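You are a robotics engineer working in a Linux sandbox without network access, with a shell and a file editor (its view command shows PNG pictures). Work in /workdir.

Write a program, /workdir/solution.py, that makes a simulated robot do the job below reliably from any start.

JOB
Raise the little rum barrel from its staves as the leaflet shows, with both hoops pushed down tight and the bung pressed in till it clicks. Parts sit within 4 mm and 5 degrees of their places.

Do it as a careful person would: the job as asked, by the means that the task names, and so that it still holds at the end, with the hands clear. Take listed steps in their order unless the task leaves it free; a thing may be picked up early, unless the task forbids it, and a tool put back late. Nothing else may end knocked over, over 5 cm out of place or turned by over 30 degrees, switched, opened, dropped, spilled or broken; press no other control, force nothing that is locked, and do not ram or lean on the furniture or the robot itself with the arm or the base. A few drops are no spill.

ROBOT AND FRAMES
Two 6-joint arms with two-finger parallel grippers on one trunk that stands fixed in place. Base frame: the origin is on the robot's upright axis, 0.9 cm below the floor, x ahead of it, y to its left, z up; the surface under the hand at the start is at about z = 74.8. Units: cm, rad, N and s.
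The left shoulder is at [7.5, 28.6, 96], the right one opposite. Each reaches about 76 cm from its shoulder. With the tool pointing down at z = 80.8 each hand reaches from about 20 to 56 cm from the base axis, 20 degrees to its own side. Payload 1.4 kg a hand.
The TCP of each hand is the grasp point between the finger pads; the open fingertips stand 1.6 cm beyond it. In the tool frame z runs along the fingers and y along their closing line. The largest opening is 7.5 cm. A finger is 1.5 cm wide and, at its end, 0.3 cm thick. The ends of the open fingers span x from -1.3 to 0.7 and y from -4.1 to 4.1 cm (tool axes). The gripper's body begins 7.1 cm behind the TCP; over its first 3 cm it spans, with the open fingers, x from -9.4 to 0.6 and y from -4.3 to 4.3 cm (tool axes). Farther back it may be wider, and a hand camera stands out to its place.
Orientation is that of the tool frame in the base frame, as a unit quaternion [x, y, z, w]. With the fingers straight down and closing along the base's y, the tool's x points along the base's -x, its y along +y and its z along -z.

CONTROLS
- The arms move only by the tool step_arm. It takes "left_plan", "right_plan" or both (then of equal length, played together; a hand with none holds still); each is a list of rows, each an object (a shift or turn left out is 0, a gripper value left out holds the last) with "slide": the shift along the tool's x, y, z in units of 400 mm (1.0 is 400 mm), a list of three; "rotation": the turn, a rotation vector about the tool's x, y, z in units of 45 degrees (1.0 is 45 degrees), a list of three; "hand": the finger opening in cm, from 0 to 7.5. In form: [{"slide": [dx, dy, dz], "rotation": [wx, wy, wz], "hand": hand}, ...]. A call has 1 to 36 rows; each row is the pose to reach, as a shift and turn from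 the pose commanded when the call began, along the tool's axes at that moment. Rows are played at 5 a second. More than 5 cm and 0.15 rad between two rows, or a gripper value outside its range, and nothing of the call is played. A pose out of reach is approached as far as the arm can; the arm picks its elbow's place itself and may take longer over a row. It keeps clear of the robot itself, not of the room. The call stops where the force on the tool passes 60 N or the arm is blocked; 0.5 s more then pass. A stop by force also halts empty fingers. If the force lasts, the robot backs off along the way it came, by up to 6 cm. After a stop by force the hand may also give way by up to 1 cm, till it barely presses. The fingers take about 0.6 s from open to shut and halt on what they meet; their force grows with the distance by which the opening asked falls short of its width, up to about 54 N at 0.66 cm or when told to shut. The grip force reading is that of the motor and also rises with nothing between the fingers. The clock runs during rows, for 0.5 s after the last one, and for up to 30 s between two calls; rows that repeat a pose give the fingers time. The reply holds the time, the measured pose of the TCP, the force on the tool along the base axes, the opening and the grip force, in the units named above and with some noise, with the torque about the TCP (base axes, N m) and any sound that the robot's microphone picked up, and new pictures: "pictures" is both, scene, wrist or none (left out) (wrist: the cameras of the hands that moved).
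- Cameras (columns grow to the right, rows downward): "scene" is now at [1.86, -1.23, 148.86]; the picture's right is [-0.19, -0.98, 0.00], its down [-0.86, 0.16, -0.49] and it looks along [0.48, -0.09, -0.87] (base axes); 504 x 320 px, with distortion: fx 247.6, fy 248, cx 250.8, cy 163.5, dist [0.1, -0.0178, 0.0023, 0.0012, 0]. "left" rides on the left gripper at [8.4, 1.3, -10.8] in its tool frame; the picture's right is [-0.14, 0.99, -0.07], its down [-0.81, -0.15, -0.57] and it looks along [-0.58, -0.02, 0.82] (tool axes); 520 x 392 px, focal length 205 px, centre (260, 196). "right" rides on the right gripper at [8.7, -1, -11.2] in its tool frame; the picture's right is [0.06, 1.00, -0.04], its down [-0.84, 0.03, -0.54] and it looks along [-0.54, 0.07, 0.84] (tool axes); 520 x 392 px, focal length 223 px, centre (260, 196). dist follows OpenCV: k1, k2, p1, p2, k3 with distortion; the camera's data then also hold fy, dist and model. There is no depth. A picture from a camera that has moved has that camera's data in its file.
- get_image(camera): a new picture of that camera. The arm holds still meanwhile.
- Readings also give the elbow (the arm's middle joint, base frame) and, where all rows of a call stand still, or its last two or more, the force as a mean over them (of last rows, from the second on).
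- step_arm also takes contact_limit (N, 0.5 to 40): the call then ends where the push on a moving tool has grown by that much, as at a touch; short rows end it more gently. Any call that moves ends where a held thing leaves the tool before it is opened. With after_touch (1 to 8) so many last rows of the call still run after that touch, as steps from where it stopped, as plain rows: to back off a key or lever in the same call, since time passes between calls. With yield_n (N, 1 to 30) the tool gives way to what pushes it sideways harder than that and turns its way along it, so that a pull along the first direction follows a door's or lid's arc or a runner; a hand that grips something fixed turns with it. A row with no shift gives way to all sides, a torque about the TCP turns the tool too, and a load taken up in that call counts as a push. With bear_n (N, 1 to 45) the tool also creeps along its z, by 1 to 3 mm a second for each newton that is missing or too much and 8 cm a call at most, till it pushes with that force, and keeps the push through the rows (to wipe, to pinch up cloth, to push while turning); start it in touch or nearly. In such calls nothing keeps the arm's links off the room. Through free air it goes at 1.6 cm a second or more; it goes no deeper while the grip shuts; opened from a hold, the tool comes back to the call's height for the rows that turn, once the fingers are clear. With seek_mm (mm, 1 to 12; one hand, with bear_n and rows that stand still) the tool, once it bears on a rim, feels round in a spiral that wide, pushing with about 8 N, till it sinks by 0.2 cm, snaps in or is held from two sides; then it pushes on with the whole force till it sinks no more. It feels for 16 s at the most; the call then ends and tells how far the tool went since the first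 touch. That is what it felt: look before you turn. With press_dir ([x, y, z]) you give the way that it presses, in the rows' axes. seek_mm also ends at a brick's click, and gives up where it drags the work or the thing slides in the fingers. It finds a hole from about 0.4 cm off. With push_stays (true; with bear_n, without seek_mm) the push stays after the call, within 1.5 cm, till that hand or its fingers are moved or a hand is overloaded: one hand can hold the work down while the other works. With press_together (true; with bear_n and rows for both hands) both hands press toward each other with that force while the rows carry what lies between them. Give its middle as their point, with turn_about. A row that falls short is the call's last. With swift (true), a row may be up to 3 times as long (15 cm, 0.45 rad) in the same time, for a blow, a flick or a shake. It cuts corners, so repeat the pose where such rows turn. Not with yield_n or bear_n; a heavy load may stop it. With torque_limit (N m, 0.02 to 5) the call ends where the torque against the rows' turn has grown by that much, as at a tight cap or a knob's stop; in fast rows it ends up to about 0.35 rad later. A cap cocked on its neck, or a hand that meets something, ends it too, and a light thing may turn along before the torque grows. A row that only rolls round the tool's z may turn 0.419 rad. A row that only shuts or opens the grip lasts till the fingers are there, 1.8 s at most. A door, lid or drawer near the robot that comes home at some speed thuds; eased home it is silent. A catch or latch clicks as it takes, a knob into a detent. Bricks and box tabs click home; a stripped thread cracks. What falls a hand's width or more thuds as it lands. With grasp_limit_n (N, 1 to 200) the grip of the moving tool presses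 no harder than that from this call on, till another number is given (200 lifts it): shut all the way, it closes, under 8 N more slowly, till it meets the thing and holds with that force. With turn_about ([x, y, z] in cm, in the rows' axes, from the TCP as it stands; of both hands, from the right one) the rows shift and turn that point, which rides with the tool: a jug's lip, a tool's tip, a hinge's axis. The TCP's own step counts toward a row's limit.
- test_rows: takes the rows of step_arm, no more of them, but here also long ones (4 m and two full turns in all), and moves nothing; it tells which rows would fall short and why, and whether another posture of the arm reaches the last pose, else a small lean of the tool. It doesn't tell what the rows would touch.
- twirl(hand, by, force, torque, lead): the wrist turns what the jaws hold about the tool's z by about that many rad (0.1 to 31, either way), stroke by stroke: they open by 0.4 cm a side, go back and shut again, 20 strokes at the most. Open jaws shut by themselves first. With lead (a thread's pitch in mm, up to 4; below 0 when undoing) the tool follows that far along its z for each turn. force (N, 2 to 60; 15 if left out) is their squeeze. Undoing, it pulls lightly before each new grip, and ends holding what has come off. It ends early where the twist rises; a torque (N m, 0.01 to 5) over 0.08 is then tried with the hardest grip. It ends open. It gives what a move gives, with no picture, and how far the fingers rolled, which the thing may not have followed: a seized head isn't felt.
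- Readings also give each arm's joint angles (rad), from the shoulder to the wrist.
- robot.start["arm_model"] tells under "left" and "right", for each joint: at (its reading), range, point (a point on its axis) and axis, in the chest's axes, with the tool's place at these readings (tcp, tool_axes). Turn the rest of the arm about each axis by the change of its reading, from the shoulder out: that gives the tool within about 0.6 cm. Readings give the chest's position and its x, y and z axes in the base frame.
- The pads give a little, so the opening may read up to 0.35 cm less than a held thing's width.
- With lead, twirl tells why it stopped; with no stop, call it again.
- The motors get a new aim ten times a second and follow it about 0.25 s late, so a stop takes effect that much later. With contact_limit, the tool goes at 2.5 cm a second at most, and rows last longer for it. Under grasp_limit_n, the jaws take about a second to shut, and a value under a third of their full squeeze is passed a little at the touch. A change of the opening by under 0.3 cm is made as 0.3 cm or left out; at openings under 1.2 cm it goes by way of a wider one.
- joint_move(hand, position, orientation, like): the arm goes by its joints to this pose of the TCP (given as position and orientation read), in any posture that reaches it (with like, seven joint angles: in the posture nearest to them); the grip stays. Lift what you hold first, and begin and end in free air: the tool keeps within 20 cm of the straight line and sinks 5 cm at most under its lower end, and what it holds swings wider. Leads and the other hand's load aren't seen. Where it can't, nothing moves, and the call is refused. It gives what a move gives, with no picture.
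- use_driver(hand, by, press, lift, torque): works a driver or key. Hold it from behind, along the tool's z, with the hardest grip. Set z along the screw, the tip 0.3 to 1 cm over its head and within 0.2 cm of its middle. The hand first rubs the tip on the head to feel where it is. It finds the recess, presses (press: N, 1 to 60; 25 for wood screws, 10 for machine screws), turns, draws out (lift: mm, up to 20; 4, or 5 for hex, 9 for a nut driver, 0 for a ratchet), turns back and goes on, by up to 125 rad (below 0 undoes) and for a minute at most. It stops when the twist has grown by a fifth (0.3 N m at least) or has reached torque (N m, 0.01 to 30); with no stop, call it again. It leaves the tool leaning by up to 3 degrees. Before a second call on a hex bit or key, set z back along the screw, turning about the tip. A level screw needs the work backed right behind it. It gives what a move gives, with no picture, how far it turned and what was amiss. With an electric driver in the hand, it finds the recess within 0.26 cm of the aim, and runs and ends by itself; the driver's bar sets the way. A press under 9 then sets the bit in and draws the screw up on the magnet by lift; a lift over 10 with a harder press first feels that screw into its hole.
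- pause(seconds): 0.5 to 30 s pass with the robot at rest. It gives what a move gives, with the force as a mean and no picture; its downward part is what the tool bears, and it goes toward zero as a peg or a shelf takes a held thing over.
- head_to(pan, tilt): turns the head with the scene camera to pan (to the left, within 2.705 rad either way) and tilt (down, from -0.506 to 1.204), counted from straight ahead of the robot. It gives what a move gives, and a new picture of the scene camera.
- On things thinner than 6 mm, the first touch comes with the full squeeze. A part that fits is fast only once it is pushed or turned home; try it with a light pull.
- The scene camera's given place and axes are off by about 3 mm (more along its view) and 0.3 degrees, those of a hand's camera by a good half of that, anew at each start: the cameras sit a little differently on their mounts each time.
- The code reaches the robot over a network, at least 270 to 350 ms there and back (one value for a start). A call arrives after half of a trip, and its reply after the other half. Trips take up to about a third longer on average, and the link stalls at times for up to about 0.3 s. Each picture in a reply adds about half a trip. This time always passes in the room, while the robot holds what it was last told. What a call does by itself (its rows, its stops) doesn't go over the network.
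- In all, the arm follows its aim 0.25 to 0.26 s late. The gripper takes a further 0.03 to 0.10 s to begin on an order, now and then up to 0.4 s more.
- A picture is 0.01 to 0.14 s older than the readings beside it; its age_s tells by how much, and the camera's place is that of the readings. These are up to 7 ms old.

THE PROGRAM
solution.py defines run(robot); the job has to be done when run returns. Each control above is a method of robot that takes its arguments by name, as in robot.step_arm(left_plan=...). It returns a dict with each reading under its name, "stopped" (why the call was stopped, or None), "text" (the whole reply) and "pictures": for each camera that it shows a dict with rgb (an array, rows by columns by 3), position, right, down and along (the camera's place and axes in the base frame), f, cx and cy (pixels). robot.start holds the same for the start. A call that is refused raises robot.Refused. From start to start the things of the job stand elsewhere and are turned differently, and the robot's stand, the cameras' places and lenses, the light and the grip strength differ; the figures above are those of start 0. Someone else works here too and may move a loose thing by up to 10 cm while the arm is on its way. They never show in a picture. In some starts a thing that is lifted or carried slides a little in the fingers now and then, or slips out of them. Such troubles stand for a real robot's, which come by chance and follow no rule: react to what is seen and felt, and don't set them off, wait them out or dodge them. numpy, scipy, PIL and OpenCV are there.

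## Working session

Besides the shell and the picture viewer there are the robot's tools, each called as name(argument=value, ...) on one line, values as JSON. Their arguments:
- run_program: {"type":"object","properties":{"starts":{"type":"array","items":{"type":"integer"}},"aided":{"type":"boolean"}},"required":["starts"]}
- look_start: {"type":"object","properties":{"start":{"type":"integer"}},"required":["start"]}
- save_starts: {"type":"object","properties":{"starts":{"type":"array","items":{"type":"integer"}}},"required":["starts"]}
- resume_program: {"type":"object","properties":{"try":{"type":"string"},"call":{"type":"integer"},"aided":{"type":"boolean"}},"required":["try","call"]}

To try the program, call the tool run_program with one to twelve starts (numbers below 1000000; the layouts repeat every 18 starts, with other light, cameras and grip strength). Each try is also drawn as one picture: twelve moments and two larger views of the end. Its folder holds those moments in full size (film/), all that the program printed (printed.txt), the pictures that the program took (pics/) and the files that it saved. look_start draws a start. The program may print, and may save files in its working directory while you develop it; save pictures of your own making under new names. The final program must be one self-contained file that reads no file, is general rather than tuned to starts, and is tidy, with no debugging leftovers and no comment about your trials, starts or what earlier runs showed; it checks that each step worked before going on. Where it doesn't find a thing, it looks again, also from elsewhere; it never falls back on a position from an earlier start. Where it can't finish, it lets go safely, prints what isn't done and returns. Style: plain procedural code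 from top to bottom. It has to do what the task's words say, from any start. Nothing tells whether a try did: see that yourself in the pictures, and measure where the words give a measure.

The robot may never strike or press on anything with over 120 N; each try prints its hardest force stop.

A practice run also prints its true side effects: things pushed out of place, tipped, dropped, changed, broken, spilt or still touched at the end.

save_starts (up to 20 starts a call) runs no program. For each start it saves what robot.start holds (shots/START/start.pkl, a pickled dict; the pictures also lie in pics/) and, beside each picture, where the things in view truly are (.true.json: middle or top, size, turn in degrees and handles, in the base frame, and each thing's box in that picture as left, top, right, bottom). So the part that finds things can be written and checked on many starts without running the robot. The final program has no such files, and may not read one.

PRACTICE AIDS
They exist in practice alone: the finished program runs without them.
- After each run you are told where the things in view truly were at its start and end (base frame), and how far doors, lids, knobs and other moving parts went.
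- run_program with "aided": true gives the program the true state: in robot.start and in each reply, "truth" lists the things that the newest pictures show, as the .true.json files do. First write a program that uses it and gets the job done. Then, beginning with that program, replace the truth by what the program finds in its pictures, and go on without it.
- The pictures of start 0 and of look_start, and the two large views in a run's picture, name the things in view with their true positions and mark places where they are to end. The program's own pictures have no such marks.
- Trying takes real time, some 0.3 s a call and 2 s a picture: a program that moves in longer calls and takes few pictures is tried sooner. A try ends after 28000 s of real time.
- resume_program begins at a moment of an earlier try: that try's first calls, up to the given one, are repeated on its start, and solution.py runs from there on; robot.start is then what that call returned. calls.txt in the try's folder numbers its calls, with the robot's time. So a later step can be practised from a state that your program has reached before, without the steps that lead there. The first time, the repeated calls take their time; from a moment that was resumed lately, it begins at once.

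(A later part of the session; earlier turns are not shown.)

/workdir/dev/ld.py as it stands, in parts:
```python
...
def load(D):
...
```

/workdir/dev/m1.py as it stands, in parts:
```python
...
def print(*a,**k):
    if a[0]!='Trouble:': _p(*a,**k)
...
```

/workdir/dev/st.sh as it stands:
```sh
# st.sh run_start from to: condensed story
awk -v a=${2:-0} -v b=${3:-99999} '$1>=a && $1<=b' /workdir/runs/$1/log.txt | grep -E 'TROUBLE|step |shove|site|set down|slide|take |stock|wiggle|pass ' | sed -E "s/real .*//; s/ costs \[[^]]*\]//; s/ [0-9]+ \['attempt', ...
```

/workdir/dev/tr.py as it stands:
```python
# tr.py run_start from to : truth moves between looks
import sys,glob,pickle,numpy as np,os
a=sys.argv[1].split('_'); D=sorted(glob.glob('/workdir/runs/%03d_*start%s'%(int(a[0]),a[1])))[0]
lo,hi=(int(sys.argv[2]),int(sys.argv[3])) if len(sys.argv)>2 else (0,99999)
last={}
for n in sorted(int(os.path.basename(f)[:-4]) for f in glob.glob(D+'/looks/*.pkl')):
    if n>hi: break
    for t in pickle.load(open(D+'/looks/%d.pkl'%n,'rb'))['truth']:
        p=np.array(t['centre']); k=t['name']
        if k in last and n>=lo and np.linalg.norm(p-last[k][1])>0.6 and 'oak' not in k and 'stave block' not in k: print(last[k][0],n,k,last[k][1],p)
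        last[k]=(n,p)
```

run_program(starts=[72,74,76,78,79,80,82,83,84,85,86,89], aided=true)

```text
start 72: the program ran to its end; ended at 2924 s after 1599 calls; force stops 0; side effects: none; picture: runs/044_start72/film.png
truly, at the start (base frame, cm): barrel foot middle [49.0, -12.5, 77.5], turned -20.0 degrees; tap stave middle [34.2, 2.3, 76.5], turned -153.0 degrees; oak stave middle [67.5, 2.5, 76.0], turned -44.0 degrees; oak stave middle [51.8, 5.3, 79.3], turned 1.0 degrees; oak stave middle [67.4, 15.6, 76.0], turned -107.0 degrees; oak stave middle [29.1, -19.0, 76.0], turned -52.0 degrees; oak stave middle [44.9, -30.8, 84.0], turned -103.0 degrees; oak stave middle [40.8, -50.7, 76.0], turned 20.0 degrees; oak stave middle [62.3, -9.9, 76.0], turned -148.0 degrees; wide hoop middle [42.7, 26.5, 75.7], turned -96.0 degrees; small hoop middle [52.5, -50.9, 75.6], turned 145.0 degrees; barrel head middle [32.7, -9.1, 76.0], turned -89.0 degrees; barrel bung middle [26.5, -44.4, 76.3], turned 42.0 degrees; bung block middle [30.2, -34.7, 75.9], turned -143.0 degrees; stave block middle [48.5, -31.6, 76.5], turned -102.0 degrees; stave block middle [49.0, 4.5, 76.5], turned -100.0 degrees
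truly, at the end (base frame, cm): barrel foot middle [38.9, -12.4, 77.5], turned -72.0 degrees; tap stave middle [31.7, -14.8, 85.7], turned -72.0 degrees; oak stave middle [41.4, -7.2, 85.7], turned 154.0 degrees; oak stave middle [36.4, -17.5, 85.7], turned -27.0 degrees; oak stave middle [37.0, -6.9, 85.7], turned -161.0 degrees; oak stave middle [44.0, -14.9, 85.7], turned 63.0 degrees; oak stave middle [40.7, -17.8, 85.7], turned 18.0 degrees; oak stave middle [44.3, -10.5, 85.7], turned 109.0 degrees; oak stave middle [33.7, -9.8, 85.7], turned -117.0 degrees; wide hoop middle [38.9, -12.4, 89.7], turned 152.0 degrees; small hoop middle [38.9, -12.3, 93.1], turned 162.0 degrees; barrel head middle [38.9, -12.3, 93.6], turned 18.0 degrees; barrel bung middle [38.8, -12.4, 95.0], turned -171.0 degrees; bung block middle [30.2, -34.7, 75.9], turned -143.0 degrees; stave block middle [48.5, -31.6, 76.5], turned -102.0 degrees
Trouble: the right hand missed its grip on the oak stave
Trouble: the oak stave is not where it was thought to be
Trouble: no hand could take the oak stave as it lay

start 74: the program ran to its end; ended at 3241 s after 1494 calls; force stops 0; side effects: cask stave on the floor; picture: runs/044_start74/film.png
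truly, at the start (base frame, cm): barrel foot middle [52.7, 2.7, 76.2], turned -92.0 degrees; tap stave middle [38.1, 1.8, 75.8], turned 12.0 degrees; oak stave middle [66.5, 14.0, 74.8], turned 43.0 degrees; oak stave middle [30.0, 18.9, 74.8], turned -31.0 degrees; oak stave middle [36.7, 31.4, 74.8], turned -93.0 degrees; oak stave middle [35.0, -36.1, 74.8], turned 16.0 degrees; oak stave middle [46.7, -39.7, 74.8], turned 165.0 degrees; oak stave middle [69.2, 3.8, 74.8], turned 45.0 degrees; oak stave middle [40.4, -14.6, 74.8], turned 179.0 degrees; wide hoop middle [69.7, -31.4, 74.5], turned -42.0 degrees; small hoop middle [56.7, 38.5, 74.3], turned 178.0 degrees; barrel head middle [37.6, 0.1, 74.8], turned -56.0 degrees; barrel bung middle [31.4, -12.3, 75.0], turned -174.0 degrees; bung block middle [42.6, -29.4, 76.6], turned -110.0 degrees; stave block middle [56.9, -13.0, 75.2], turned -55.0 degrees; stave block middle [48.5, 20.8, 77.4], turned -80.0 degrees
truly, at the end (base frame, cm): barrel foot middle [37.3, 3.9, 76.2], turned -144.0 degrees; tap stave middle [33.2, 10.0, 84.0], turned -145.0 degrees; oak stave middle [43.0, 3.1, 84.0], turned 81.0 degrees; oak stave middle [31.8, 4.9, 84.0], turned -100.0 degrees; oak stave middle [40.6, -0.7, 84.0], turned 35.0 degrees; oak stave middle [36.4, -1.6, 84.0], turned -10.0 degrees; oak stave middle [32.7, 0.6, 84.0], turned -54.0 degrees; oak stave middle [41.9, 7.3, 84.0], turned 126.0 degrees; wide hoop middle [69.7, -31.4, 74.5], turned -42.0 degrees; small hoop middle [56.7, 38.5, 74.3], turned 178.0 degrees; barrel head middle [52.8, -27.2, 74.8], turned 163.0 degrees; barrel bung middle [31.4, -12.3, 75.0], turned -174.0 degrees; bung block middle [42.6, -29.4, 76.6], turned -110.0 degrees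; stave block middle [48.5, 20.8, 77.4], turned -80.0 degrees
Trouble: the oak stave is not where it was thought to be
Trouble: no oak stave was found
Trouble: no oak stave was found
Trouble: no oak stave was found
Trouble: no oak stave was found
Trouble: no oak stave was found
Trouble: no oak stave was found
Trouble: no oak stave was found
Trouble: no oak stave was found

start 76: the program ran to its end; ended at 5189 s after 2575 calls; force stops 0; side effects: none; picture: runs/044_start76/film.png
truly, at the start (base frame, cm): barrel foot middle [43.8, 11.3, 76.3], turned -67.0 degrees; tap stave middle [24.6, 26.0, 76.4], turned -146.0 degrees; oak stave middle [58.1, 32.6, 75.0], turned -166.0 degrees; oak stave middle [47.2, 37.2, 75.0], turned 71.0 degrees; oak stave middle [33.2, 33.3, 75.0], turned 113.0 degrees; oak stave middle [25.9, -10.1, 75.0], turned 95.0 degrees; oak stave middle [64.2, -9.4, 75.0], turned -28.0 degrees; oak stave middle [55.1, -16.9, 75.0], turned 59.0 degrees; oak stave middle [60.6, 5.1, 75.0], turned -87.0 degrees; wide hoop middle [47.3, 55.5, 74.7], turned 83.0 degrees; small hoop middle [63.7, -29.0, 74.6], turned -114.0 degrees; barrel head middle [28.7, 9.4, 75.0], turned 103.0 degrees; barrel bung middle [44.4, -21.1, 75.2], turned -138.0 degrees; stave block middle [41.8, 27.4, 77.4], turned -82.0 degrees; bung block middle [36.3, -18.7, 74.9], turned -71.0 degrees; stave block middle [46.9, -7.1, 77.4], turned -81.0 degrees
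truly, at the end (base frame, cm): barrel foot middle [42.4, 3.7, 76.3], turned -12.0 degrees; tap stave middle [41.1, -2.8, 83.5], turned -12.0 degrees; oak stave middle [47.4, 2.7, 83.5], turned 78.0 degrees; oak stave middle [38.2, 0.9, 83.5], turned -57.0 degrees; oak stave middle [45.2, -0.5, 83.5], turned 33.0 degrees; oak stave middle [46.6, 6.5, 83.5], turned 123.0 degrees; oak stave middle [37.4, 4.7, 83.5], turned -102.0 degrees; oak stave middle [43.5, 8.7, 83.5], turned 168.0 degrees; oak stave middle [39.6, 8.0, 83.5], turned -147.0 degrees; wide hoop middle [42.4, 3.7, 87.0], turned 10.0 degrees; small hoop middle [42.5, 3.7, 90.3], turned -79.0 degrees; barrel head middle [42.4, 3.7, 90.5], turned 168.0 degrees; barrel bung middle [42.4, 3.7, 91.7], turned 92.0 degrees; stave block middle [41.8, 27.5, 77.4], turned -83.0 degrees; bung block middle [36.3, -18.7, 74.9], turned -71.0 degrees
Trouble: the oak stave slipped out of the left hand
Trouble: the foot's rivets were not to be seen
Trouble: the oak stave is not where it was thought to be
Trouble: no tap stave was found
Trouble: the oak stave slipped out of the left hand
Trouble: the oak stave slipped out of the right hand
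Trouble: the oak stave slipped out of the left hand
Trouble: the left hand stayed 1.2 cm off its aim
Trouble: the right hand missed its grip on the oak stave
Trouble: the oak stave slipped out of the right hand
Trouble: the left hand missed its grip on the oak stave
Trouble: no hand could take the oak stave as it lay
Trouble: the left arm was stopped: stopped in row 14 (left hand): the arm was blocked (hand on something outside); the commanded pose is now the measured one
Trouble: the left arm was stopped: stopped in row 14 (left hand): the arm was blocked (hand on something outside); the commanded pose is now the measured one
Trouble: the left arm was stopped: stopped in row 14 (left hand): the arm was blocked (hand on something outside); the commanded pose is now the measured one
Trouble: the left arm was stopped: stopped in row 14 (left hand): the arm was blocked (hand on something outside); the commanded pose is now the measured one
Trouble: the left arm was stopped: stopped in row 14 (left hand): the arm was blocked (hand on something outside); the commanded pose is now the measured one
Trouble: the left arm was stopped: stopped in row 14 (left hand): the arm was blocked (hand on something outside); the commanded pose is now the measured one
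Trouble: the left arm was stopped: stopped in row 14 (left hand): the arm was blocked (hand on something outside); the commanded pose is now the measured one

start 78: the program ran to its end; ended at 3211 s after 1776 calls; force stops 0; side effects: none; picture: runs/044_start78/film.png
truly, at the start (base frame, cm): barrel foot middle [55.9, -2.9, 77.4], turned -146.0 degrees; tap stave middle [34.7, 3.3, 77.6], turned 117.0 degrees; oak stave middle [52.6, 35.6, 76.0], turned -33.0 degrees; oak stave middle [61.2, 15.6, 76.0], turned -163.0 degrees; oak stave middle [51.6, 14.7, 83.6], turned -92.0 degrees; oak stave middle [41.9, -5.0, 76.0], turned 33.0 degrees; oak stave middle [29.5, -28.1, 76.0], turned 41.0 degrees; oak stave middle [31.6, -37.4, 76.0], turned -133.0 degrees; oak stave middle [34.8, -22.4, 76.0], turned 19.0 degrees; wide hoop middle [34.9, 28.8, 75.7], turned 108.0 degrees; small hoop middle [54.4, -35.5, 75.6], turned -32.0 degrees; barrel head middle [33.5, -5.5, 76.0], turned -70.0 degrees; barrel bung middle [40.8, -43.0, 76.3], turned -157.0 degrees; bung block middle [41.4, -35.4, 75.9], turned -77.0 degrees; stave block middle [52.6, -21.8, 76.4], turned -87.0 degrees; stave block middle [43.9, 14.9, 76.4], turned -92.0 degrees
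truly, at the end (base frame, cm): barrel foot middle [38.2, 0.1, 77.4], turned -94.0 degrees; tap stave middle [31.0, 0.5, 85.2], turned -93.0 degrees; oak stave middle [38.6, 5.6, 85.2], turned 176.0 degrees; oak stave middle [34.6, 4.2, 85.2], turned -139.0 degrees; oak stave middle [34.1, -3.6, 85.2], turned -48.0 degrees; oak stave middle [37.9, -5.4, 85.2], turned -3.0 degrees; oak stave middle [43.7, -0.3, 85.2], turned 86.0 degrees; oak stave middle [42.4, 3.7, 85.2], turned 131.0 degrees; oak stave middle [41.9, -4.0, 85.2], turned 41.0 degrees; wide hoop middle [38.2, 0.0, 89.3], turned 124.0 degrees; small hoop middle [38.2, 0.1, 92.5], turned 37.0 degrees; barrel head middle [38.2, 0.0, 92.9], turned -3.0 degrees; barrel bung middle [38.2, 0.0, 94.1], turned -171.0 degrees; bung block middle [41.4, -35.4, 75.9], turned -77.0 degrees; stave block middle [52.6, -21.8, 76.4], turned -87.0 degrees; stave block middle [43.6, 14.7, 76.4], turned -94.0 degrees
Trouble: the oak stave slipped out of the left hand
Trouble: the head would not go in
Trouble: the head would not go in
Trouble: the head would not go in

start 79: the program ran to its end; ended at 2077 s after 1022 calls; force stops 0; side effects: none; picture: runs/044_start79/film.png
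truly, at the start (base frame, cm): barrel foot middle [50.9, -13.5, 77.0], turned -105.0 degrees; tap stave middle [39.5, 11.7, 77.3], turned -58.0 degrees; oak stave middle [68.1, 7.5, 75.8], turned 27.0 degrees; oak stave middle [31.8, -0.8, 75.7], turned -99.0 degrees; oak stave middle [61.8, 13.8, 75.7], turned 119.0 degrees; oak stave middle [65.7, -23.1, 75.7], turned 3.0 degrees; oak stave middle [35.5, -26.4, 75.7], turned 133.0 degrees; oak stave middle [63.3, -39.1, 75.7], turned 106.0 degrees; oak stave middle [26.4, -36.2, 75.7], turned 68.0 degrees; wide hoop middle [44.7, 23.6, 75.4], turned -154.0 degrees; small hoop middle [52.8, -52.1, 75.3], turned 111.0 degrees; barrel head middle [33.6, -11.2, 75.7], turned 124.0 degrees; barrel bung middle [36.8, -40.0, 76.0], turned 110.0 degrees; stave block middle [48.1, -33.5, 76.1], turned -94.0 degrees; bung block middle [31.0, -45.2, 75.6], turned -60.0 degrees; stave block middle [50.2, 1.3, 76.1], turned -95.0 degrees
truly, at the end (base frame, cm): barrel foot middle [43.6, -11.9, 77.0], turned -72.0 degrees; tap stave middle [36.9, -13.9, 84.3], turned -73.0 degrees; oak stave middle [70.5, 8.1, 75.7], turned -37.0 degrees; oak stave middle [45.2, -17.0, 84.3], turned 18.0 degrees; oak stave middle [62.2, 13.7, 75.7], turned 166.0 degrees; oak stave middle [68.3, -25.0, 75.7], turned -10.0 degrees; oak stave middle [41.1, -16.6, 84.3], turned -27.0 degrees; oak stave middle [63.8, -39.5, 75.7], turned 98.0 degrees; oak stave middle [48.4, -14.3, 84.3], turned 63.0 degrees; wide hoop middle [44.7, 23.6, 75.4], turned -154.0 degrees; small hoop middle [52.8, -52.1, 75.3], turned 111.0 degrees; barrel head middle [41.7, -46.2, 75.7], turned -31.0 degrees; barrel bung middle [36.8, -40.0, 76.0], turned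 110.0 degrees; stave block middle [50.9, 1.2, 76.1], turned -96.0 degrees; bung block middle [31.0, -45.2, 75.6], turned -60.0 degrees; stave block middle [47.9, -33.5, 76.1], turned -94.0 degrees
Trouble: the head slipped out of the left hand
Trouble: the oak stave does not stand in its slot
Trouble: the left hand stayed 0.9 cm off its aim
Trouble: the oak stave slipped out of the right hand
Trouble: the right arm was stopped: stopped in row 2 (right hand): the held thing left the tool; the commanded pose is now the measured one
Trouble: the right hand missed its grip on the oak stave
Trouble: the right hand missed its grip on the oak stave
Trouble: the right hand stayed 1.0 cm off its aim
Trouble: the left hand missed its grip on the oak stave
Trouble: no hand could take the oak stave as it lay
Trouble: the left hand missed its grip on the oak stave
Trouble: the left hand missed its grip on the oak stave

start 80: the program ran to its end; ended at 3356 s after 1833 calls; force stops 0; side effects: none; picture: runs/044_start80/film.png
truly, at the start (base frame, cm): barrel foot middle [48.6, 11.8, 77.1], turned -74.0 degrees; tap stave middle [61.1, 29.6, 77.7], turned 6.0 degrees; oak stave middle [32.3, 17.5, 75.7], turned 25.0 degrees; oak stave middle [34.4, 38.5, 75.7], turned -80.0 degrees; oak stave middle [36.5, 32.2, 75.7], turned 90.0 degrees; oak stave middle [56.0, -15.7, 75.7], turned 102.0 degrees; oak stave middle [35.9, -8.5, 75.7], turned 130.0 degrees; oak stave middle [69.8, 16.6, 75.7], turned -179.0 degrees; oak stave middle [63.2, 0.4, 75.7], turned 84.0 degrees; wide hoop middle [45.8, 49.3, 75.5], turned -147.0 degrees; small hoop middle [72.1, -25.3, 75.3], turned -133.0 degrees; barrel head middle [34.0, 3.3, 75.7], turned 54.0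 degrees; stave block middle [47.5, 26.1, 76.1], turned -79.0 degrees; bung block middle [47.6, -23.9, 75.6], turned -135.0 degrees; stave block middle [55.2, -7.1, 78.2], turned -77.0 degrees
truly, at the end (base frame, cm): barrel foot middle [46.3, 8.5, 77.1], turned -34.0 degrees; tap stave middle [42.6, 2.8, 84.5], turned -34.0 degrees; oak stave middle [50.7, 5.6, 84.5], turned 56.0 degrees; oak stave middle [42.1, 11.4, 84.5], turned -124.0 degrees; oak stave middle [41.3, 7.5, 84.5], turned -79.0 degrees; oak stave middle [49.3, 12.8, 84.5], turned 146.0 degrees; oak stave middle [51.5, 9.5, 84.5], turned 101.0 degrees; oak stave middle [47.4, 3.4, 84.5], turned 11.0 degrees; oak stave middle [45.4, 13.6, 84.5], turned -169.0 degrees; wide hoop middle [46.4, 8.5, 88.1], turned 170.0 degrees; small hoop middle [46.4, 8.4, 91.2], turned -91.0 degrees; barrel head middle [46.5, 8.5, 91.7], turned 146.0 degrees; barrel bung middle [46.5, 8.4, 92.9], turned 59.0 degrees; stave block middle [47.5, 26.1, 76.1], turned -79.0 degrees; bung block middle [47.6, -23.9, 75.6], turned -135.0 degrees
Trouble: the left hand missed its grip on the oak stave
Trouble: the oak stave is not where it was thought to be
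Trouble: no hand could take the oak stave as it lay
Trouble: the foot's rivets were not to be seen
Trouble: the left hand stayed 1.3 cm off its aim

start 82: the program ran to its end; ended at 1336 s after 509 calls; force stops 0; side effects: none; picture: runs/044_start82/film.png
truly, at the start (base frame, cm): barrel foot middle [49.9, -12.1, 76.8], turned -97.0 degrees; tap stave middle [29.5, 3.6, 77.1], turned 11.0 degrees; oak stave middle [63.7, -3.8, 75.4], turned -151.0 degrees; oak stave middle [65.6, 4.8, 75.4], turned -162.0 degrees; oak stave middle [42.0, 17.9, 75.4], turned -146.0 degrees; oak stave middle [26.3, -32.2, 75.4], turned 80.0 degrees; oak stave middle [61.4, -38.1, 75.6], turned 137.0 degrees; oak stave middle [61.1, -31.4, 75.4], turned -46.0 degrees; oak stave middle [33.2, -50.3, 75.4], turned -65.0 degrees; wide hoop middle [49.7, -43.3, 75.1], turned 90.0 degrees; small hoop middle [54.2, 20.8, 75.0], turned 177.0 degrees; barrel head middle [30.1, -13.8, 75.4], turned -13.0 degrees; barrel bung middle [29.8, -38.9, 75.7], turned 146.0 degrees; bung block middle [35.2, -42.2, 75.3], turned -94.0 degrees; stave block middle [46.8, -28.0, 75.8], turned 98.0 degrees; stave block middle [47.2, 3.6, 75.8], turned -90.0 degrees
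truly, at the end (base frame, cm): barrel foot middle [43.2, -9.1, 75.6], turned -62.0 degrees; tap stave middle [29.5, 3.6, 77.1], turned 11.0 degrees; oak stave middle [63.7, -3.8, 75.4], turned -151.0 degrees; oak stave middle [65.6, 4.8, 75.4], turned -162.0 degrees; oak stave middle [42.0, 17.9, 75.4], turned -146.0 degrees; oak stave middle [26.3, -32.2, 75.4], turned 80.0 degrees; oak stave middle [61.4, -38.1, 75.6], turned 137.0 degrees; oak stave middle [61.1, -31.4, 75.4], turned -46.0 degrees; oak stave middle [33.2, -50.3, 75.4], turned -65.0 degrees; wide hoop middle [49.7, -43.3, 75.1], turned 90.0 degrees; small hoop middle [54.2, 20.8, 75.0], turned 177.0 degrees; barrel head middle [30.1, -13.8, 75.4], turned -13.0 degrees; barrel bung middle [29.8, -38.9, 75.7], turned 146.0 degrees; bung block middle [35.2, -42.2, 75.3], turned -94.0 degrees; stave block middle [46.8, -28.0, 75.8], turned 98.0 degrees
Trouble: the foot is not where it was thought to be
Trouble: no foot was found
Trouble: no foot was found
Trouble: no foot was found
Trouble: no foot was found
Trouble: no foot was found
Trouble: no foot was found
Trouble: no foot was found

start 83: the program ran to its end; ended at 2671 s after 1451 calls; force stops 1, the hardest at 68 N; side effects: none; picture: runs/044_start83/film.png
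truly, at the start (base frame, cm): barrel foot middle [46.7, -7.2, 76.8], turned -100.0 degrees; tap stave middle [35.2, 11.8, 82.8], turned -85.0 degrees; oak stave middle [31.8, 18.7, 75.5], turned 95.0 degrees; oak stave middle [61.8, 15.9, 75.5], turned -172.0 degrees; oak stave middle [60.9, 4.1, 75.5], turned 117.0 degrees; oak stave middle [49.2, -31.9, 75.5], turned -137.0 degrees; oak stave middle [48.4, -35.8, 76.2], turned 130.0 degrees; oak stave middle [29.3, -25.2, 75.5], turned -102.0 degrees; oak stave middle [64.1, -9.8, 75.5], turned 2.0 degrees; wide hoop middle [67.7, -43.7, 75.2], turned -174.0 degrees; small hoop middle [47.6, 31.1, 75.0], turned -108.0 degrees; barrel head middle [32.4, -5.0, 75.5], turned 74.0 degrees; barrel bung middle [28.8, -38.7, 75.7], turned 152.0 degrees; bung block middle [36.9, -41.0, 75.4], turned -86.0 degrees; stave block middle [48.4, -20.7, 75.8], turned -87.0 degrees; stave block middle [45.8, 12.7, 75.8], turned -85.0 degrees
truly, at the end (base frame, cm): barrel foot middle [38.4, -2.3, 76.8], turned -67.0 degrees; tap stave middle [31.9, -5.0, 84.4], turned -67.0 degrees; oak stave middle [43.4, -4.3, 84.4], turned 68.0 degrees; oak stave middle [40.5, -7.2, 84.4], turned 23.0 degrees; oak stave middle [43.3, -0.2, 84.4], turned 113.0 degrees; oak stave middle [36.3, 2.7, 84.4], turned -157.0 degrees; oak stave middle [40.4, 2.7, 84.4], turned 158.0 degrees; oak stave middle [36.4, -7.2, 84.4], turned -22.0 degrees; oak stave middle [33.4, -0.3, 84.4], turned -112.0 degrees; wide hoop middle [38.4, -2.3, 88.1], turned -66.0 degrees; small hoop middle [38.4, -2.3, 91.4], turned -162.0 degrees; barrel head middle [38.4, -2.3, 91.8], turned -67.0 degrees; barrel bung middle [38.4, -2.3, 93.1], turned -64.0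 degrees; bung block middle [36.9, -41.0, 75.4], turned -86.0 degrees; stave block middle [48.4, -20.7, 75.8], turned -87.0 degrees; stave block middle [45.8, 12.7, 75.8], turned -85.0 degrees
Trouble: the wide hoop is not where it was thought to be
Trouble: the right arm was stopped: stopped in row 14 (right hand): the arm was blocked (hand on something outside); the commanded pose is now the measured one
Trouble: the right arm was stopped: stopped in row 13 (right hand): the force on the tool passed its limit at 68 N (the readings are from after the stop); the commanded pose is now the measured one

start 84: the program ran to its end; ended at 2728 s after 1509 calls; force stops 0; side effects: none; picture: runs/044_start84/film.png
truly, at the start (base frame, cm): barrel foot middle [51.1, -8.7, 77.3], turned -99.0 degrees; tap stave middle [67.3, 13.7, 77.6], turned -1.0 degrees; oak stave middle [50.5, 27.2, 76.0], turned -2.0 degrees; oak stave middle [39.5, 20.7, 76.0], turned 160.0 degrees; oak stave middle [60.4, 0.8, 76.0], turned 46.0 degrees; oak stave middle [30.8, -16.8, 76.0], turned -61.0 degrees; oak stave middle [58.2, -31.4, 76.0], turned 139.0 degrees; oak stave middle [63.3, -13.9, 76.0], turned 164.0 degrees; oak stave middle [43.0, -31.8, 76.0], turned 78.0 degrees; wide hoop middle [67.3, 32.7, 75.7], turned -108.0 degrees; small hoop middle [42.4, -42.4, 75.6], turned 82.0 degrees; barrel head middle [34.0, -1.5, 76.0], turned 0.0 degrees; barrel bung middle [22.8, -30.4, 76.2], turned -156.0 degrees; stave block middle [44.7, -24.4, 76.4], turned -104.0 degrees; bung block middle [26.8, -36.7, 77.7], turned -116.0 degrees; stave block middle [53.6, 11.0, 78.4], turned -96.0 degrees
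truly, at the end (base frame, cm): barrel foot middle [38.2, 0.4, 77.3], turned -46.0 degrees; tap stave middle [33.5, -4.3, 84.5], turned -46.0 degrees; oak stave middle [41.8, -3.4, 84.5], turned 44.0 degrees; oak stave middle [38.2, -4.8, 84.5], turned -1.0 degrees; oak stave middle [33.2, 0.4, 84.5], turned -91.0 degrees; oak stave middle [38.4, 5.4, 84.5], turned 179.0 degrees; oak stave middle [42.0, 3.8, 84.5], turned 134.0 degrees; oak stave middle [34.8, 4.0, 84.5], turned -136.0 degrees; oak stave middle [43.4, 0.2, 84.5], turned 89.0 degrees; wide hoop middle [38.3, 0.3, 87.9], turned -109.0 degrees; small hoop middle [38.3, 0.3, 91.2], turned 95.0 degrees; barrel head middle [38.3, 0.3, 91.5], turned -46.0 degrees; barrel bung middle [38.3, 0.3, 92.7], turned 106.0 degrees; bung block middle [26.8, -36.7, 77.7], turned -116.0 degrees; stave block middle [44.7, -24.4, 76.4], turned -104.0 degrees
Trouble: the oak stave slipped out of the right hand
Trouble: the right hand missed its grip on the oak stave
Trouble: the head would not go in

start 85: the program ran to its end; ended at 2316 s after 1242 calls; force stops 0; side effects: none; picture: runs/044_start85/film.png
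truly, at the start (base frame, cm): barrel foot middle [57.2, -15.6, 75.5], turned -168.0 degrees; tap stave middle [55.1, 14.3, 74.2], turned 103.0 degrees; oak stave middle [38.2, 13.9, 74.1], turned -140.0 degrees; oak stave middle [64.1, 5.5, 74.1], turned 170.0 degrees; oak stave middle [42.7, 22.0, 74.1], turned 52.0 degrees; oak stave middle [33.5, -51.5, 74.3], turned 51.0 degrees; oak stave middle [24.8, -41.6, 74.1], turned -11.0 degrees; oak stave middle [48.3, -34.9, 81.4], turned -96.0 degrees; oak stave middle [62.7, -37.5, 74.1], turned 178.0 degrees; wide hoop middle [56.6, 28.0, 73.8], turned 105.0 degrees; small hoop middle [49.0, -50.7, 73.7], turned -10.0 degrees; barrel head middle [34.4, -15.8, 74.1], turned 25.0 degrees; barrel bung middle [33.6, -26.3, 74.4], turned 6.0 degrees; stave block middle [46.3, -34.7, 74.5], turned -95.0 degrees; bung block middle [31.3, -43.0, 74.0], turned 94.0 degrees; stave block middle [48.7, -0.4, 74.5], turned -66.0 degrees
truly, at the end (base frame, cm): 
refused it found no way there; nothing moved

start 86: the program ran to its end; ended at 2454 s after 1425 calls; force stops 0; side effects: none; picture: runs/044_start86/film.png
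truly, at the start (base frame, cm): barrel foot middle [58.7, -0.7, 77.1], turned 107.0 degrees; tap stave middle [51.5, 21.2, 82.8], turned 0.0 degrees; oak stave middle [65.9, 23.5, 75.7], turned -160.0 degrees; oak stave middle [30.3, 16.8, 75.6], turned 41.0 degrees; oak stave middle [45.2, 35.6, 75.6], turned 2.0 degrees; oak stave middle [39.5, 6.0, 75.6], turned -39.0 degrees; oak stave middle [28.3, -19.0, 75.6], turned -36.0 degrees; oak stave middle [63.6, -29.7, 77.0], turned 13.0 degrees; oak stave middle [60.3, -31.4, 75.7], turned -63.0 degrees; wide hoop middle [55.9, 32.6, 75.3], turned -93.0 degrees; small hoop middle [48.3, -34.3, 75.1], turned -101.0 degrees; barrel head middle [31.2, -1.2, 75.6], turned -2.0 degrees; barrel bung middle [33.7, -22.5, 75.9], turned -120.0 degrees; stave block middle [47.8, -16.7, 76.0], turned -96.0 degrees; bung block middle [35.4, -29.3, 75.5], turned -58.0 degrees; stave block middle [51.2, 18.2, 76.0], turned -96.0 degrees
truly, at the end (base frame, cm): barrel foot middle [38.7, -0.5, 77.1], turned 158.0 degrees; tap stave middle [41.7, 6.5, 85.3], turned 158.0 degrees; oak stave middle [44.1, 1.7, 85.3], turned 112.0 degrees; oak stave middle [36.6, -5.9, 85.3], turned -23.0 degrees; oak stave middle [36.6, 4.8, 85.3], turned -157.0 degrees; oak stave middle [33.4, 1.7, 85.3], turned -112.0 degrees; oak stave middle [33.4, -2.8, 85.3], turned -68.0 degrees; oak stave middle [41.0, -5.9, 85.3], turned 22.0 degrees; oak stave middle [44.1, -2.7, 85.3], turned 67.0 degrees; wide hoop middle [38.8, -0.6, 89.4], turned -138.0 degrees; small hoop middle [38.8, -0.5, 92.9], turned -6.0 degrees; barrel head middle [38.9, -0.5, 93.3], turned -68.0 degrees; barrel bung middle [38.8, -0.6, 94.7], turned -166.0 degrees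; bung block middle [35.4, -29.3, 75.5], turned -58.0 degrees; stave block middle [51.2, 18.2, 76.0], turned -96.0 degrees; stave block middle [47.8, -16.7, 76.0], turned -96.0 degrees
Trouble: the left arm was stopped: stopped in row 2 (left hand): the held thing left the tool; the commanded pose is now the measured one
Trouble: the left hand missed its grip on the oak stave
Trouble: the oak stave is not where it was thought to be
Trouble: the right arm was stopped: stopped in row 14 (right hand): the arm was blocked (hand on something outside); the commanded pose is now the measured one

start 89: the program ran to its end; ended at 3185 s after 1758 calls; force stops 0; side effects: none; picture: runs/044_start89/film.png
truly, at the start (base frame, cm): barrel foot middle [52.3, -7.1, 76.5], turned 5.0 degrees; tap stave middle [33.7, 23.6, 76.8], turned 58.0 degrees; oak stave middle [63.5, 10.7, 75.0], turned -159.0 degrees; oak stave middle [51.6, 22.5, 75.0], turned 93.0 degrees; oak stave middle [52.4, 14.2, 83.1], turned -82.0 degrees; oak stave middle [30.7, -16.5, 75.7], turned 157.0 degrees; oak stave middle [43.7, -21.4, 83.1], turned -94.0 degrees; oak stave middle [32.2, -42.4, 75.0], turned 40.0 degrees; oak stave middle [56.9, -20.2, 78.4], turned -90.0 degrees; wide hoop middle [52.6, 35.1, 74.6], turned -71.0 degrees; small hoop middle [57.7, -35.9, 74.5], turned 15.0 degrees; barrel head middle [33.8, -9.9, 75.0], turned 171.0 degrees; barrel bung middle [31.5, -26.8, 75.2], turned -40.0 degrees; stave block middle [44.3, 13.1, 75.4], turned -82.0 degrees; bung block middle [36.6, -34.4, 74.9], turned -102.0 degrees; stave block middle [47.4, -21.7, 75.4], turned -94.0 degrees
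truly, at the end (base frame, cm): barrel foot middle [38.6, -3.5, 76.5], turned -47.0 degrees; tap stave middle [33.0, -8.7, 84.8], turned -47.0 degrees; oak stave middle [34.7, 0.8, 84.8], turned -138.0 degrees; oak stave middle [44.5, -3.7, 84.8], turned 88.0 degrees; oak stave middle [42.7, -7.7, 84.8], turned 43.0 degrees; oak stave middle [42.9, 0.5, 84.8], turned 132.0 degrees; oak stave middle [38.5, -9.4, 84.8], turned -2.0 degrees; oak stave middle [38.9, 2.4, 84.8], turned 178.0 degrees; oak stave middle [32.8, -3.2, 84.8], turned -92.0 degrees; wide hoop middle [38.6, -3.5, 89.0], turned -84.0 degrees; small hoop middle [38.7, -3.4, 92.6], turned 80.0 degrees; barrel head middle [38.7, -3.5, 92.9], turned 43.0 degrees; barrel bung middle [38.6, -3.5, 94.3], turned -86.0 degrees; bung block middle [36.6, -34.4, 74.9], turned -102.0 degrees; stave block middle [47.4, -21.7, 75.4], turned -94.0 degrees; stave block middle [44.2, 13.1, 75.4], turned -82.0 degrees
Trouble: no hand can bring the tap stave to its place
Trouble: the right hand stayed 0.8 cm off its aim
Trouble: the right hand stayed 0.8 cm off its aim
Trouble: the right hand stayed 0.9 cm off its aim
Trouble: no hand could take the oak stave as it lay
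```

```bash
cd /workdir; sh dev/st.sh 044_start82 0 400 200 | head -40; python3 dev/tr.py 44_82 | head -20
```

```text
38 stock foot:89 stav:94 stav:88 head:96 tap :94 o88 o93 o91 o83 o58 o61 o52 bung:90 wide:75 smal:84 bung:95
38 SNAP step foot 
38 site [ 43. -10.] []
38 slide foot [ 49.71 -12.33] [ 43. -10.] 0.60 right 0.84
56 TROUBLE the foot is not where it was thought to be ['ready_foot place_foot slide_foot confirm']
56 SNAP step foot 
121 stock foot:LOST stav:96 stav:89 head:95 tap :91 o83 o94 o93 o88 o87 o93 o60 bung:89 wide:78 smal:86 bung:93
121 TROUBLE no foot was found ['recover look_around']
121 SNAP step foot 
186 stock foot:LOST stav:94 stav:90 head:96 tap :91 o87 o94 o94 o89 o88 o95 o60 bung:90 wide:80 smal:85 bung:93
186 TROUBLE no foot was found ['recover look_around']
186 SNAP step foot 
248 stock foot:LOST stav:95 stav:90 head:95 tap :91 o85 o94 o93 o87 o90 o94 o62 bung:87 wide:80 smal:87 bung:93
248 TROUBLE no foot was found ['recover look_around']
248 SNAP step foot 
313 stock foot:LOST stav:95 stav:89 head:95 tap :92 o87 o92 o93 o90 o87 o94 o85 bung:88 wide:83 smal:84 bung:94
313 TROUBLE no foot was found ['recover look_around']
313 SNAP step foot 
379 stock foot:LOST stav:95 stav:90 head:95 tap :91 o84 o92 o93 o88 o88 o94 o93 bung:87 wide:82 smal:85 bung:93
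379 TROUBLE no foot was found ['recover look_around']
379 SNAP step foot 
47 51 barrel foot [ 49.9 -12.1  76.8] [43.4 -9.8 77.1]
51 54 barrel foot [43.4 -9.8 77.1] [43.2 -9.1 75.6]
```

```bash
cd /workdir && sh dev/st.sh 044_start74 700 1300 200 | head -40; python3 dev/tr.py 44_74 900 1300| head -20
```

```text
704 pass left [-1.08 -0.45 6.86] [ 0.2 0.28 -0.94]
774 SNAP step stave 6 
780 take oak stave [66.69 13.97 74.54] left grip [-1.36 0. -5.77] [0.88 0. 0.48] 6.93
801 pass left [-1.07 -0.51 6.81] [ 0.19 0.39 -0.9 ]
871 SNAP step stave 7 
876 take oak stave [69.17 3.72 74.67] right grip [-3.22 -2.82 -6.22] [ 0.38 0.89 -0.25] 6.00
888 pass right [-1.09 0.39 6.91] [ 0.21 -0.16 -0.97]
960 SNAP step stave 8 
1033 stock foot:85 stav:98 stav:89 head:90 o83 o68 o79 o74 oLOST o65 o77 tap :78 bung:91 wide:80 smal:74 bung:91
1033 TROUBLE no oak stave was found ['recover']
1033 SNAP step stave 8 
1100 stock foot:86 stav:97 stav:89 head:91 o81 o63 o76 o74 oLOST o65 o79 tap :79 bung:91 wide:79 smal:74 bung:88
1100 TROUBLE no oak stave was found ['recover']
1100 SNAP step stave 8 
1166 stock foot:86 stav:97 stav:89 head:91 o81 o65 o75 o72 oLOST o64 o78 tap :79 bung:91 wide:78 smal:74 bung:91
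1166 TROUBLE no oak stave was found ['recover']
1166 SNAP step stave 8 
1233 stock foot:87 stav:96 stav:87 head:90 o77 o61 o74 o67 oLOST o64 o75 tap :78 bung:91 wide:79 smal:75 bung:90
1233 TROUBLE no oak stave was found ['recover']
1233 SNAP step stave 8 
1299 stock foot:86 stav:95 stav:89 head:91 o80 o65 o73 o74 oLOST o65 o74 tap :80 bung:92 wide:77 smal:75 bung:90
1299 TROUBLE no oak stave was found ['recover']
1299 SNAP step stave 8 
```

```bash
cd /workdir && awk '$1>=38 && $1<=57' runs/044_start82/log.txt | cut -c1-170; cat dev/lk.py | head -30; python3 dev/lk.py 44_82 3 0.6 51r- 54r- 47r-
```

```text
38   study t 21 2.5/-1.1 o 8 -10.0/-10.4 o 5 -10.0/-10.8 o 5 -10.5/-10.7 o 5 -9.4/-10.2 o 0 -6.5/-4.2 o 0 -2.0/-1.9 o 0 -2.1/-2.1
38     look lllllllllrrrrrrrrr tap  94/574 foot 89/2577 head 96/530 oak  91/787 stav 94/1012
38 stock foot:89 leaf:0 stav:94 stav:88 head:96 tap :94 oak :88 oak :93 oak :91 oak :83 oak :58 oak :61 oak :52 bung:90 wide:75 smal:84 bung:95
38 SNAP step foot real 208 s, clock 41, cpu 52, size 0.997
38 site [ 43. -10.] []
38 slide foot [ 49.71 -12.33] [ 43. -10.] 0.60 right 0.84
39      . r [ 46.87 -19.24  83.7 ] op 2.06 F [-1  0  1] e [-2  4 -4  7  0  0]
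41     look r foot 89/311 stav 76/79 stav 85/88 oak  86/55 wide 65/79
42      . r [ 47.95 -18.57  81.11] op 2.06 F [-6 -1  0] e [  1   3 -10   9  -1   1]
43     look r foot 87/281 stav 79/70 stav 93/70 oak  91/52 wide 65/52
43   steer right miss 0.12 [-0.06  0.1  -0.04] [-0.01  0.14  0.01] [0. 0. 0.]
44      . r [ 48.6  -18.26  79.29] op 2.06 F [-6 -1  1] e [ 1 -2 -1 -2  1 -3]
45     look r foot 85/259 stav 79/64 stav 93/58 oak  88/41 wide 60/32
45   steer right miss 0.20 [-0.15  0.11 -0.08] [-0.11 -0.4  -0.23] [-0.01 -0.01 -0.01]
46      . r [ 48.49 -18.28  79.3 ] op 2.06 F [ 2 -1  1] e [ 0 -4  0  2  3  2]
47     look r foot 86/256 stav 79/61 stav 93/58 oak  91/40 wide 63/34
47   steer right miss 0.11 [-0.03  0.07 -0.08] [ 0.  -0.1 -0.1] [-0.01 -0.01 -0.01]
48      . r [ 48.42 -18.26  79.28] op 0.29 F [ 0 -1  1] e [-1 -3 -1  6  2  9]
49      . r [ 45.29 -15.64  79.72] op 0.29 F [-3 -1 -3] e [ -1 -11   2   2  -8   2]
50      . r [ 45.56 -15.63  79.59] op 0.29 F [-1 -2 -2] e [-1 -9 -1 -5 -4  4]
51     look r *foot 86/257 stav 87/61 tap  90/23 oak  87/33 stav 79/67
51   steer right miss 0.59 [ 0.17 -0.24  0.41] [-0.64 -0.53  0.35] [-0.13 -0.06 -0.2 ]
52      . r [ 45.6  -15.36  79.66] op 1.78 F [0 0 0] e [ -1  -7  -5  -5 -23   2]
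53      . r [ 44.39 -16.49  82.49] op 1.78 F [ 0  1 -2] e [ -1   6  10   8 -11  -4]
54     look r foot 30/292 stav 86/72 head 85/25 tap  92/56 oak  88/39
55      . r [ 32.71 -43.04 106.35] op 1.78 F [-1  1 -2] e [  3  11 -11   9  12  -3]
56 TROUBLE the foot is not where it was thought to be 5 ['attempt', 'ready_foot', 'place_foot', 'slide_foot', 'confirm']
56 SNAP step foot real 266 s, clock 105, cpu 54, size 0.997
57      . l [ 35.56  28.35 101.52] op 0.00 F [ 0  1 -1] e [ -4 -11  15 -10   4 -14]
# lk.py run cols scale call[l|r][:x0,y0,x1,y1] ...
exec(open('/workdir/dev/ld.py').read())
def load_look(D,n):
    d=pickle.load(open(f'{D}/looks/{n}.pkl','rb')); w=dict(d,dice=np.random.default_rng(0),dbg=[]); w['doubt']=w['doubt'].astype(float); V=[]; w['inside']=d['inside'].astype(np.float32) if 'inside' in d else pickle.load(open(glob.glob(D+'/snap*')[0],'rb'))['inside']
    for v in d['views']:
        calls=[int(l.split()[0]) for l in open(D+'/calls.txt') if 'get_image' in l]; F=sorted(glob.glob(D+'/pics/*.png'),key=lambda f:int(f.split('/')[-1].split('_')[0]))
        rgb=cv2.imread(F[calls.index(v['call']-int(os.environ.get('K',0)))-len(calls)])[...,::-1]
        V.append(new_view(w,v['hand'],dict(rgb=rgb,f=v['f'],cx=v['centre'][0]+.5,cy=v['centre'][1]+.5))|v)
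    return w,V
def rundir(s): 
    a=s.split('_'); return sorted(glob.glob('/workdir/runs/%03d_*%s'%(int(a[0]),'start'+a[1] if len(a)>1 else '')))[0]
if __name__=='__main__':
    D=rundir(sys.argv[1]); ims=[]; sc=float(sys.argv[3])
    for a in sys.argv[4:]:
        a,_,crop=a.partition(':'); n=int(a.rstrip('lr-')); w,V=load_look(D,n)
        for v in V:
            if a.rstrip('-')[-1] in 'lr' and v['hand'][0]!=a.rstrip('-')[-1]: continue
            im=dev_overlay(w,v,sc) if a[-1]!='-' else cv2.resize(v['rgb'][...,::-1],None,fx=sc,fy=sc,interpolation=cv2.INTER_CUBIC)
            if crop: c=[int(sc*int(x)) for x in crop.split(',')]; im=im[c[1]:c[3],c[0]:c[2]].copy()
            cv2.putText(im,str(n)+v['hand'][0],(3,14),0,.5,(0,255,255)); ims.append(im)
    sheet(ims,int(sys.argv[2]))
```

View /workdir/pics/m.png

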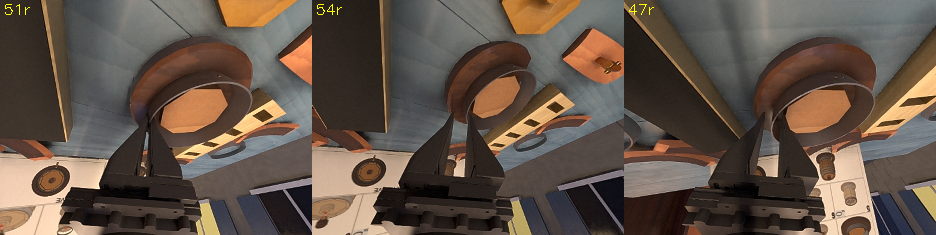

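```bash
cd /workdir && sh dev/st.sh 044_start74 0 700 200 | grep -v "SNAP\|pass" | head -40; python3 dev/tr.py 44_74 0 700| head -50
```

```text
38 stock foot:84 stav:97 stav:83 head:92 o94 o92 o83 o83 o86 o82 o82 tap :91 bung:84 wide:78 smal:76 bung:94
38 site [37. 4.] ['head tap stave']
38 take tap stave [38.01 1.63 77.4 ] right grip [-0.36 0. -4.62] [ 0.88 -0. -0.48] 6.93
67 set down tap stave [37.64 45.15 75.88]
83 site [37. 4.] ['head']
83 take head [37.57 0.13 74.13] right grip [ 0.17 -0.42 2.59] [-0.11 0.26 -0.96] 5.16
95 set down head [ 52.49 -27.24 74.06]
107 site [37. 4.] []
107 slide foot [52.66 2.65] [37. 4.] -0.90 left 0.88
124 site [37.28 4. ] []
140 take tap stave [37.75 45.11 75.88] left grip [ 0.21 0. -1.95] [-1. 0. 0.] 6.93
226 take oak stave [ 40.33 -14.59 74.62] right grip [-1.09 0. -4.82] [1. 0. 0.] 6.93
302 wiggle 1.24
305 wiggle 1.33
308 wiggle 1.31
316 TROUBLE the oak stave is not where it was thought to be ['raise_stave confirm']
385 stock foot:86 stav:98 stav:88 head:91 o93 o93 o90 o89 oLOST o90 o91 tap :86 bung:89 wide:79 smal:74 bung:90
385 take oak stave [29.96 18.91 74.64] left grip [-1.31 -0. -5.15] [0.96 0. 0.3 ] 6.93
536 stock foot:86 stav:97 stav:89 head:91 o94 o90 o89 o88 oLOST o73 o90 tap :76 bung:90 wide:79 smal:75 bung:91
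536 take oak stave [ 46.57 -39.73 74.62] right grip [-1.09 0. -4.82] [1. 0. 0.] 6.93
619 take oak stave [ 34.91 -36.09 74.63] right grip [-1.29 0. -4.88] [1. 0. 0.] 6.93
694 take oak stave [36.72 31.45 74.65] left grip [-1.09 0. -4.82] [1. 0. 0.] 6.93
46 49 tap stave [38.1  1.8 75.8] [38.   1.7 81.4]
49 56 tap stave [38.   1.7 81.4] [38.8 -9.  91.6]
67 74 tap stave [38.8 -9.  91.6] [37.3 44.8 79.8]
74 76 tap stave [37.3 44.8 79.8] [37.5 44.9 77.6]
76 78 tap stave [37.5 44.9 77.6] [37.6 44.9 76.6]
92 95 barrel head [37.6  0.1 74.8] [37.5 -0.1 80.5]
95 98 barrel head [37.5 -0.1 80.5] [ 52.4 -27.4  78.1]
98 100 barrel head [ 52.4 -27.4  78.1] [ 52.5 -27.2  75.8]
100 102 barrel head [ 52.5 -27.2  75.8] [ 52.8 -27.2  74.8]
114 119 barrel foot [52.7  2.7 76.2] [37.3  4.  76.2]
147 150 tap stave [37.7 45.  76.5] [37.6 45.  82.2]
150 157 tap stave [37.6 45.  82.2] [ 40.5 -14.6  87. ]
168 178 tap stave [ 40.5 -14.7  86.9] [32.2 10.8 88.1]
178 181 tap stave [32.2 10.8 88.1] [32.1 10.8 87.3]
187 190 tap stave [32.3 10.8 87.4] [32.7 10.2 86.9]
199 202 tap stave [32.7 10.3 87.3] [32.9 10.2 85.8]
211 214 tap stave [33.1 10.4 86. ] [33.  10.  84.7]
214 217 tap stave [33.  10.  84.7] [33.   9.9 84. ]
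```

```bash
cd /workdir && python3 dev/lk.py 44_82 2 2 51r:180,40,460,250 54r:180,40,460,250 51r-:180,40,460,250 54r-:180,40,460,250; ls runs/044_start82/film; python3 - <<'E'
import pickle
for n in (47,51,54,121):
    d=pickle.load(open('/workdir/runs/044_start82/looks/%d.pkl'%n,'rb'))
    print([t for t in d['truth'] if 'foot' in t['name']])
E
```

```text
00_0s.png
01_35s.png
02_93s.png
03_132s.png
04_196s.png
05_310s.png
06_397s.png
07_560s.png
08_799s.png
09_1063s.png
10_1181s.png
11_1336s.png
[{'name': 'barrel foot', 'centre': [49.9, -12.1, 76.8], 'size': [16.4, 16.4, 5.1], 'yaw': -97.0, 'tilt': 0, 'foot_top_z': [74.3, 79.4]}]
[{'name': 'barrel foot', 'centre': [43.4, -9.8, 77.1], 'size': [16.4, 16.4, 5.1], 'yaw': -63.0, 'tilt': 1, 'foot_top_z': [74.4, 79.8]}]
[{'name': 'barrel foot', 'centre': [43.2, -9.1, 75.6], 'size': [16.4, 16.4, 5.1], 'yaw': -62.0, 'tilt': 13, 'foot_top_z': [71.2, 79.9]}]
[{'name': 'barrel foot', 'centre': [43.2, -9.1, 75.6], 'size': [16.4, 16.4, 5.1], 'yaw': -62.0, 'tilt': 13, 'foot_top_z': [71.2, 79.9]}]
```

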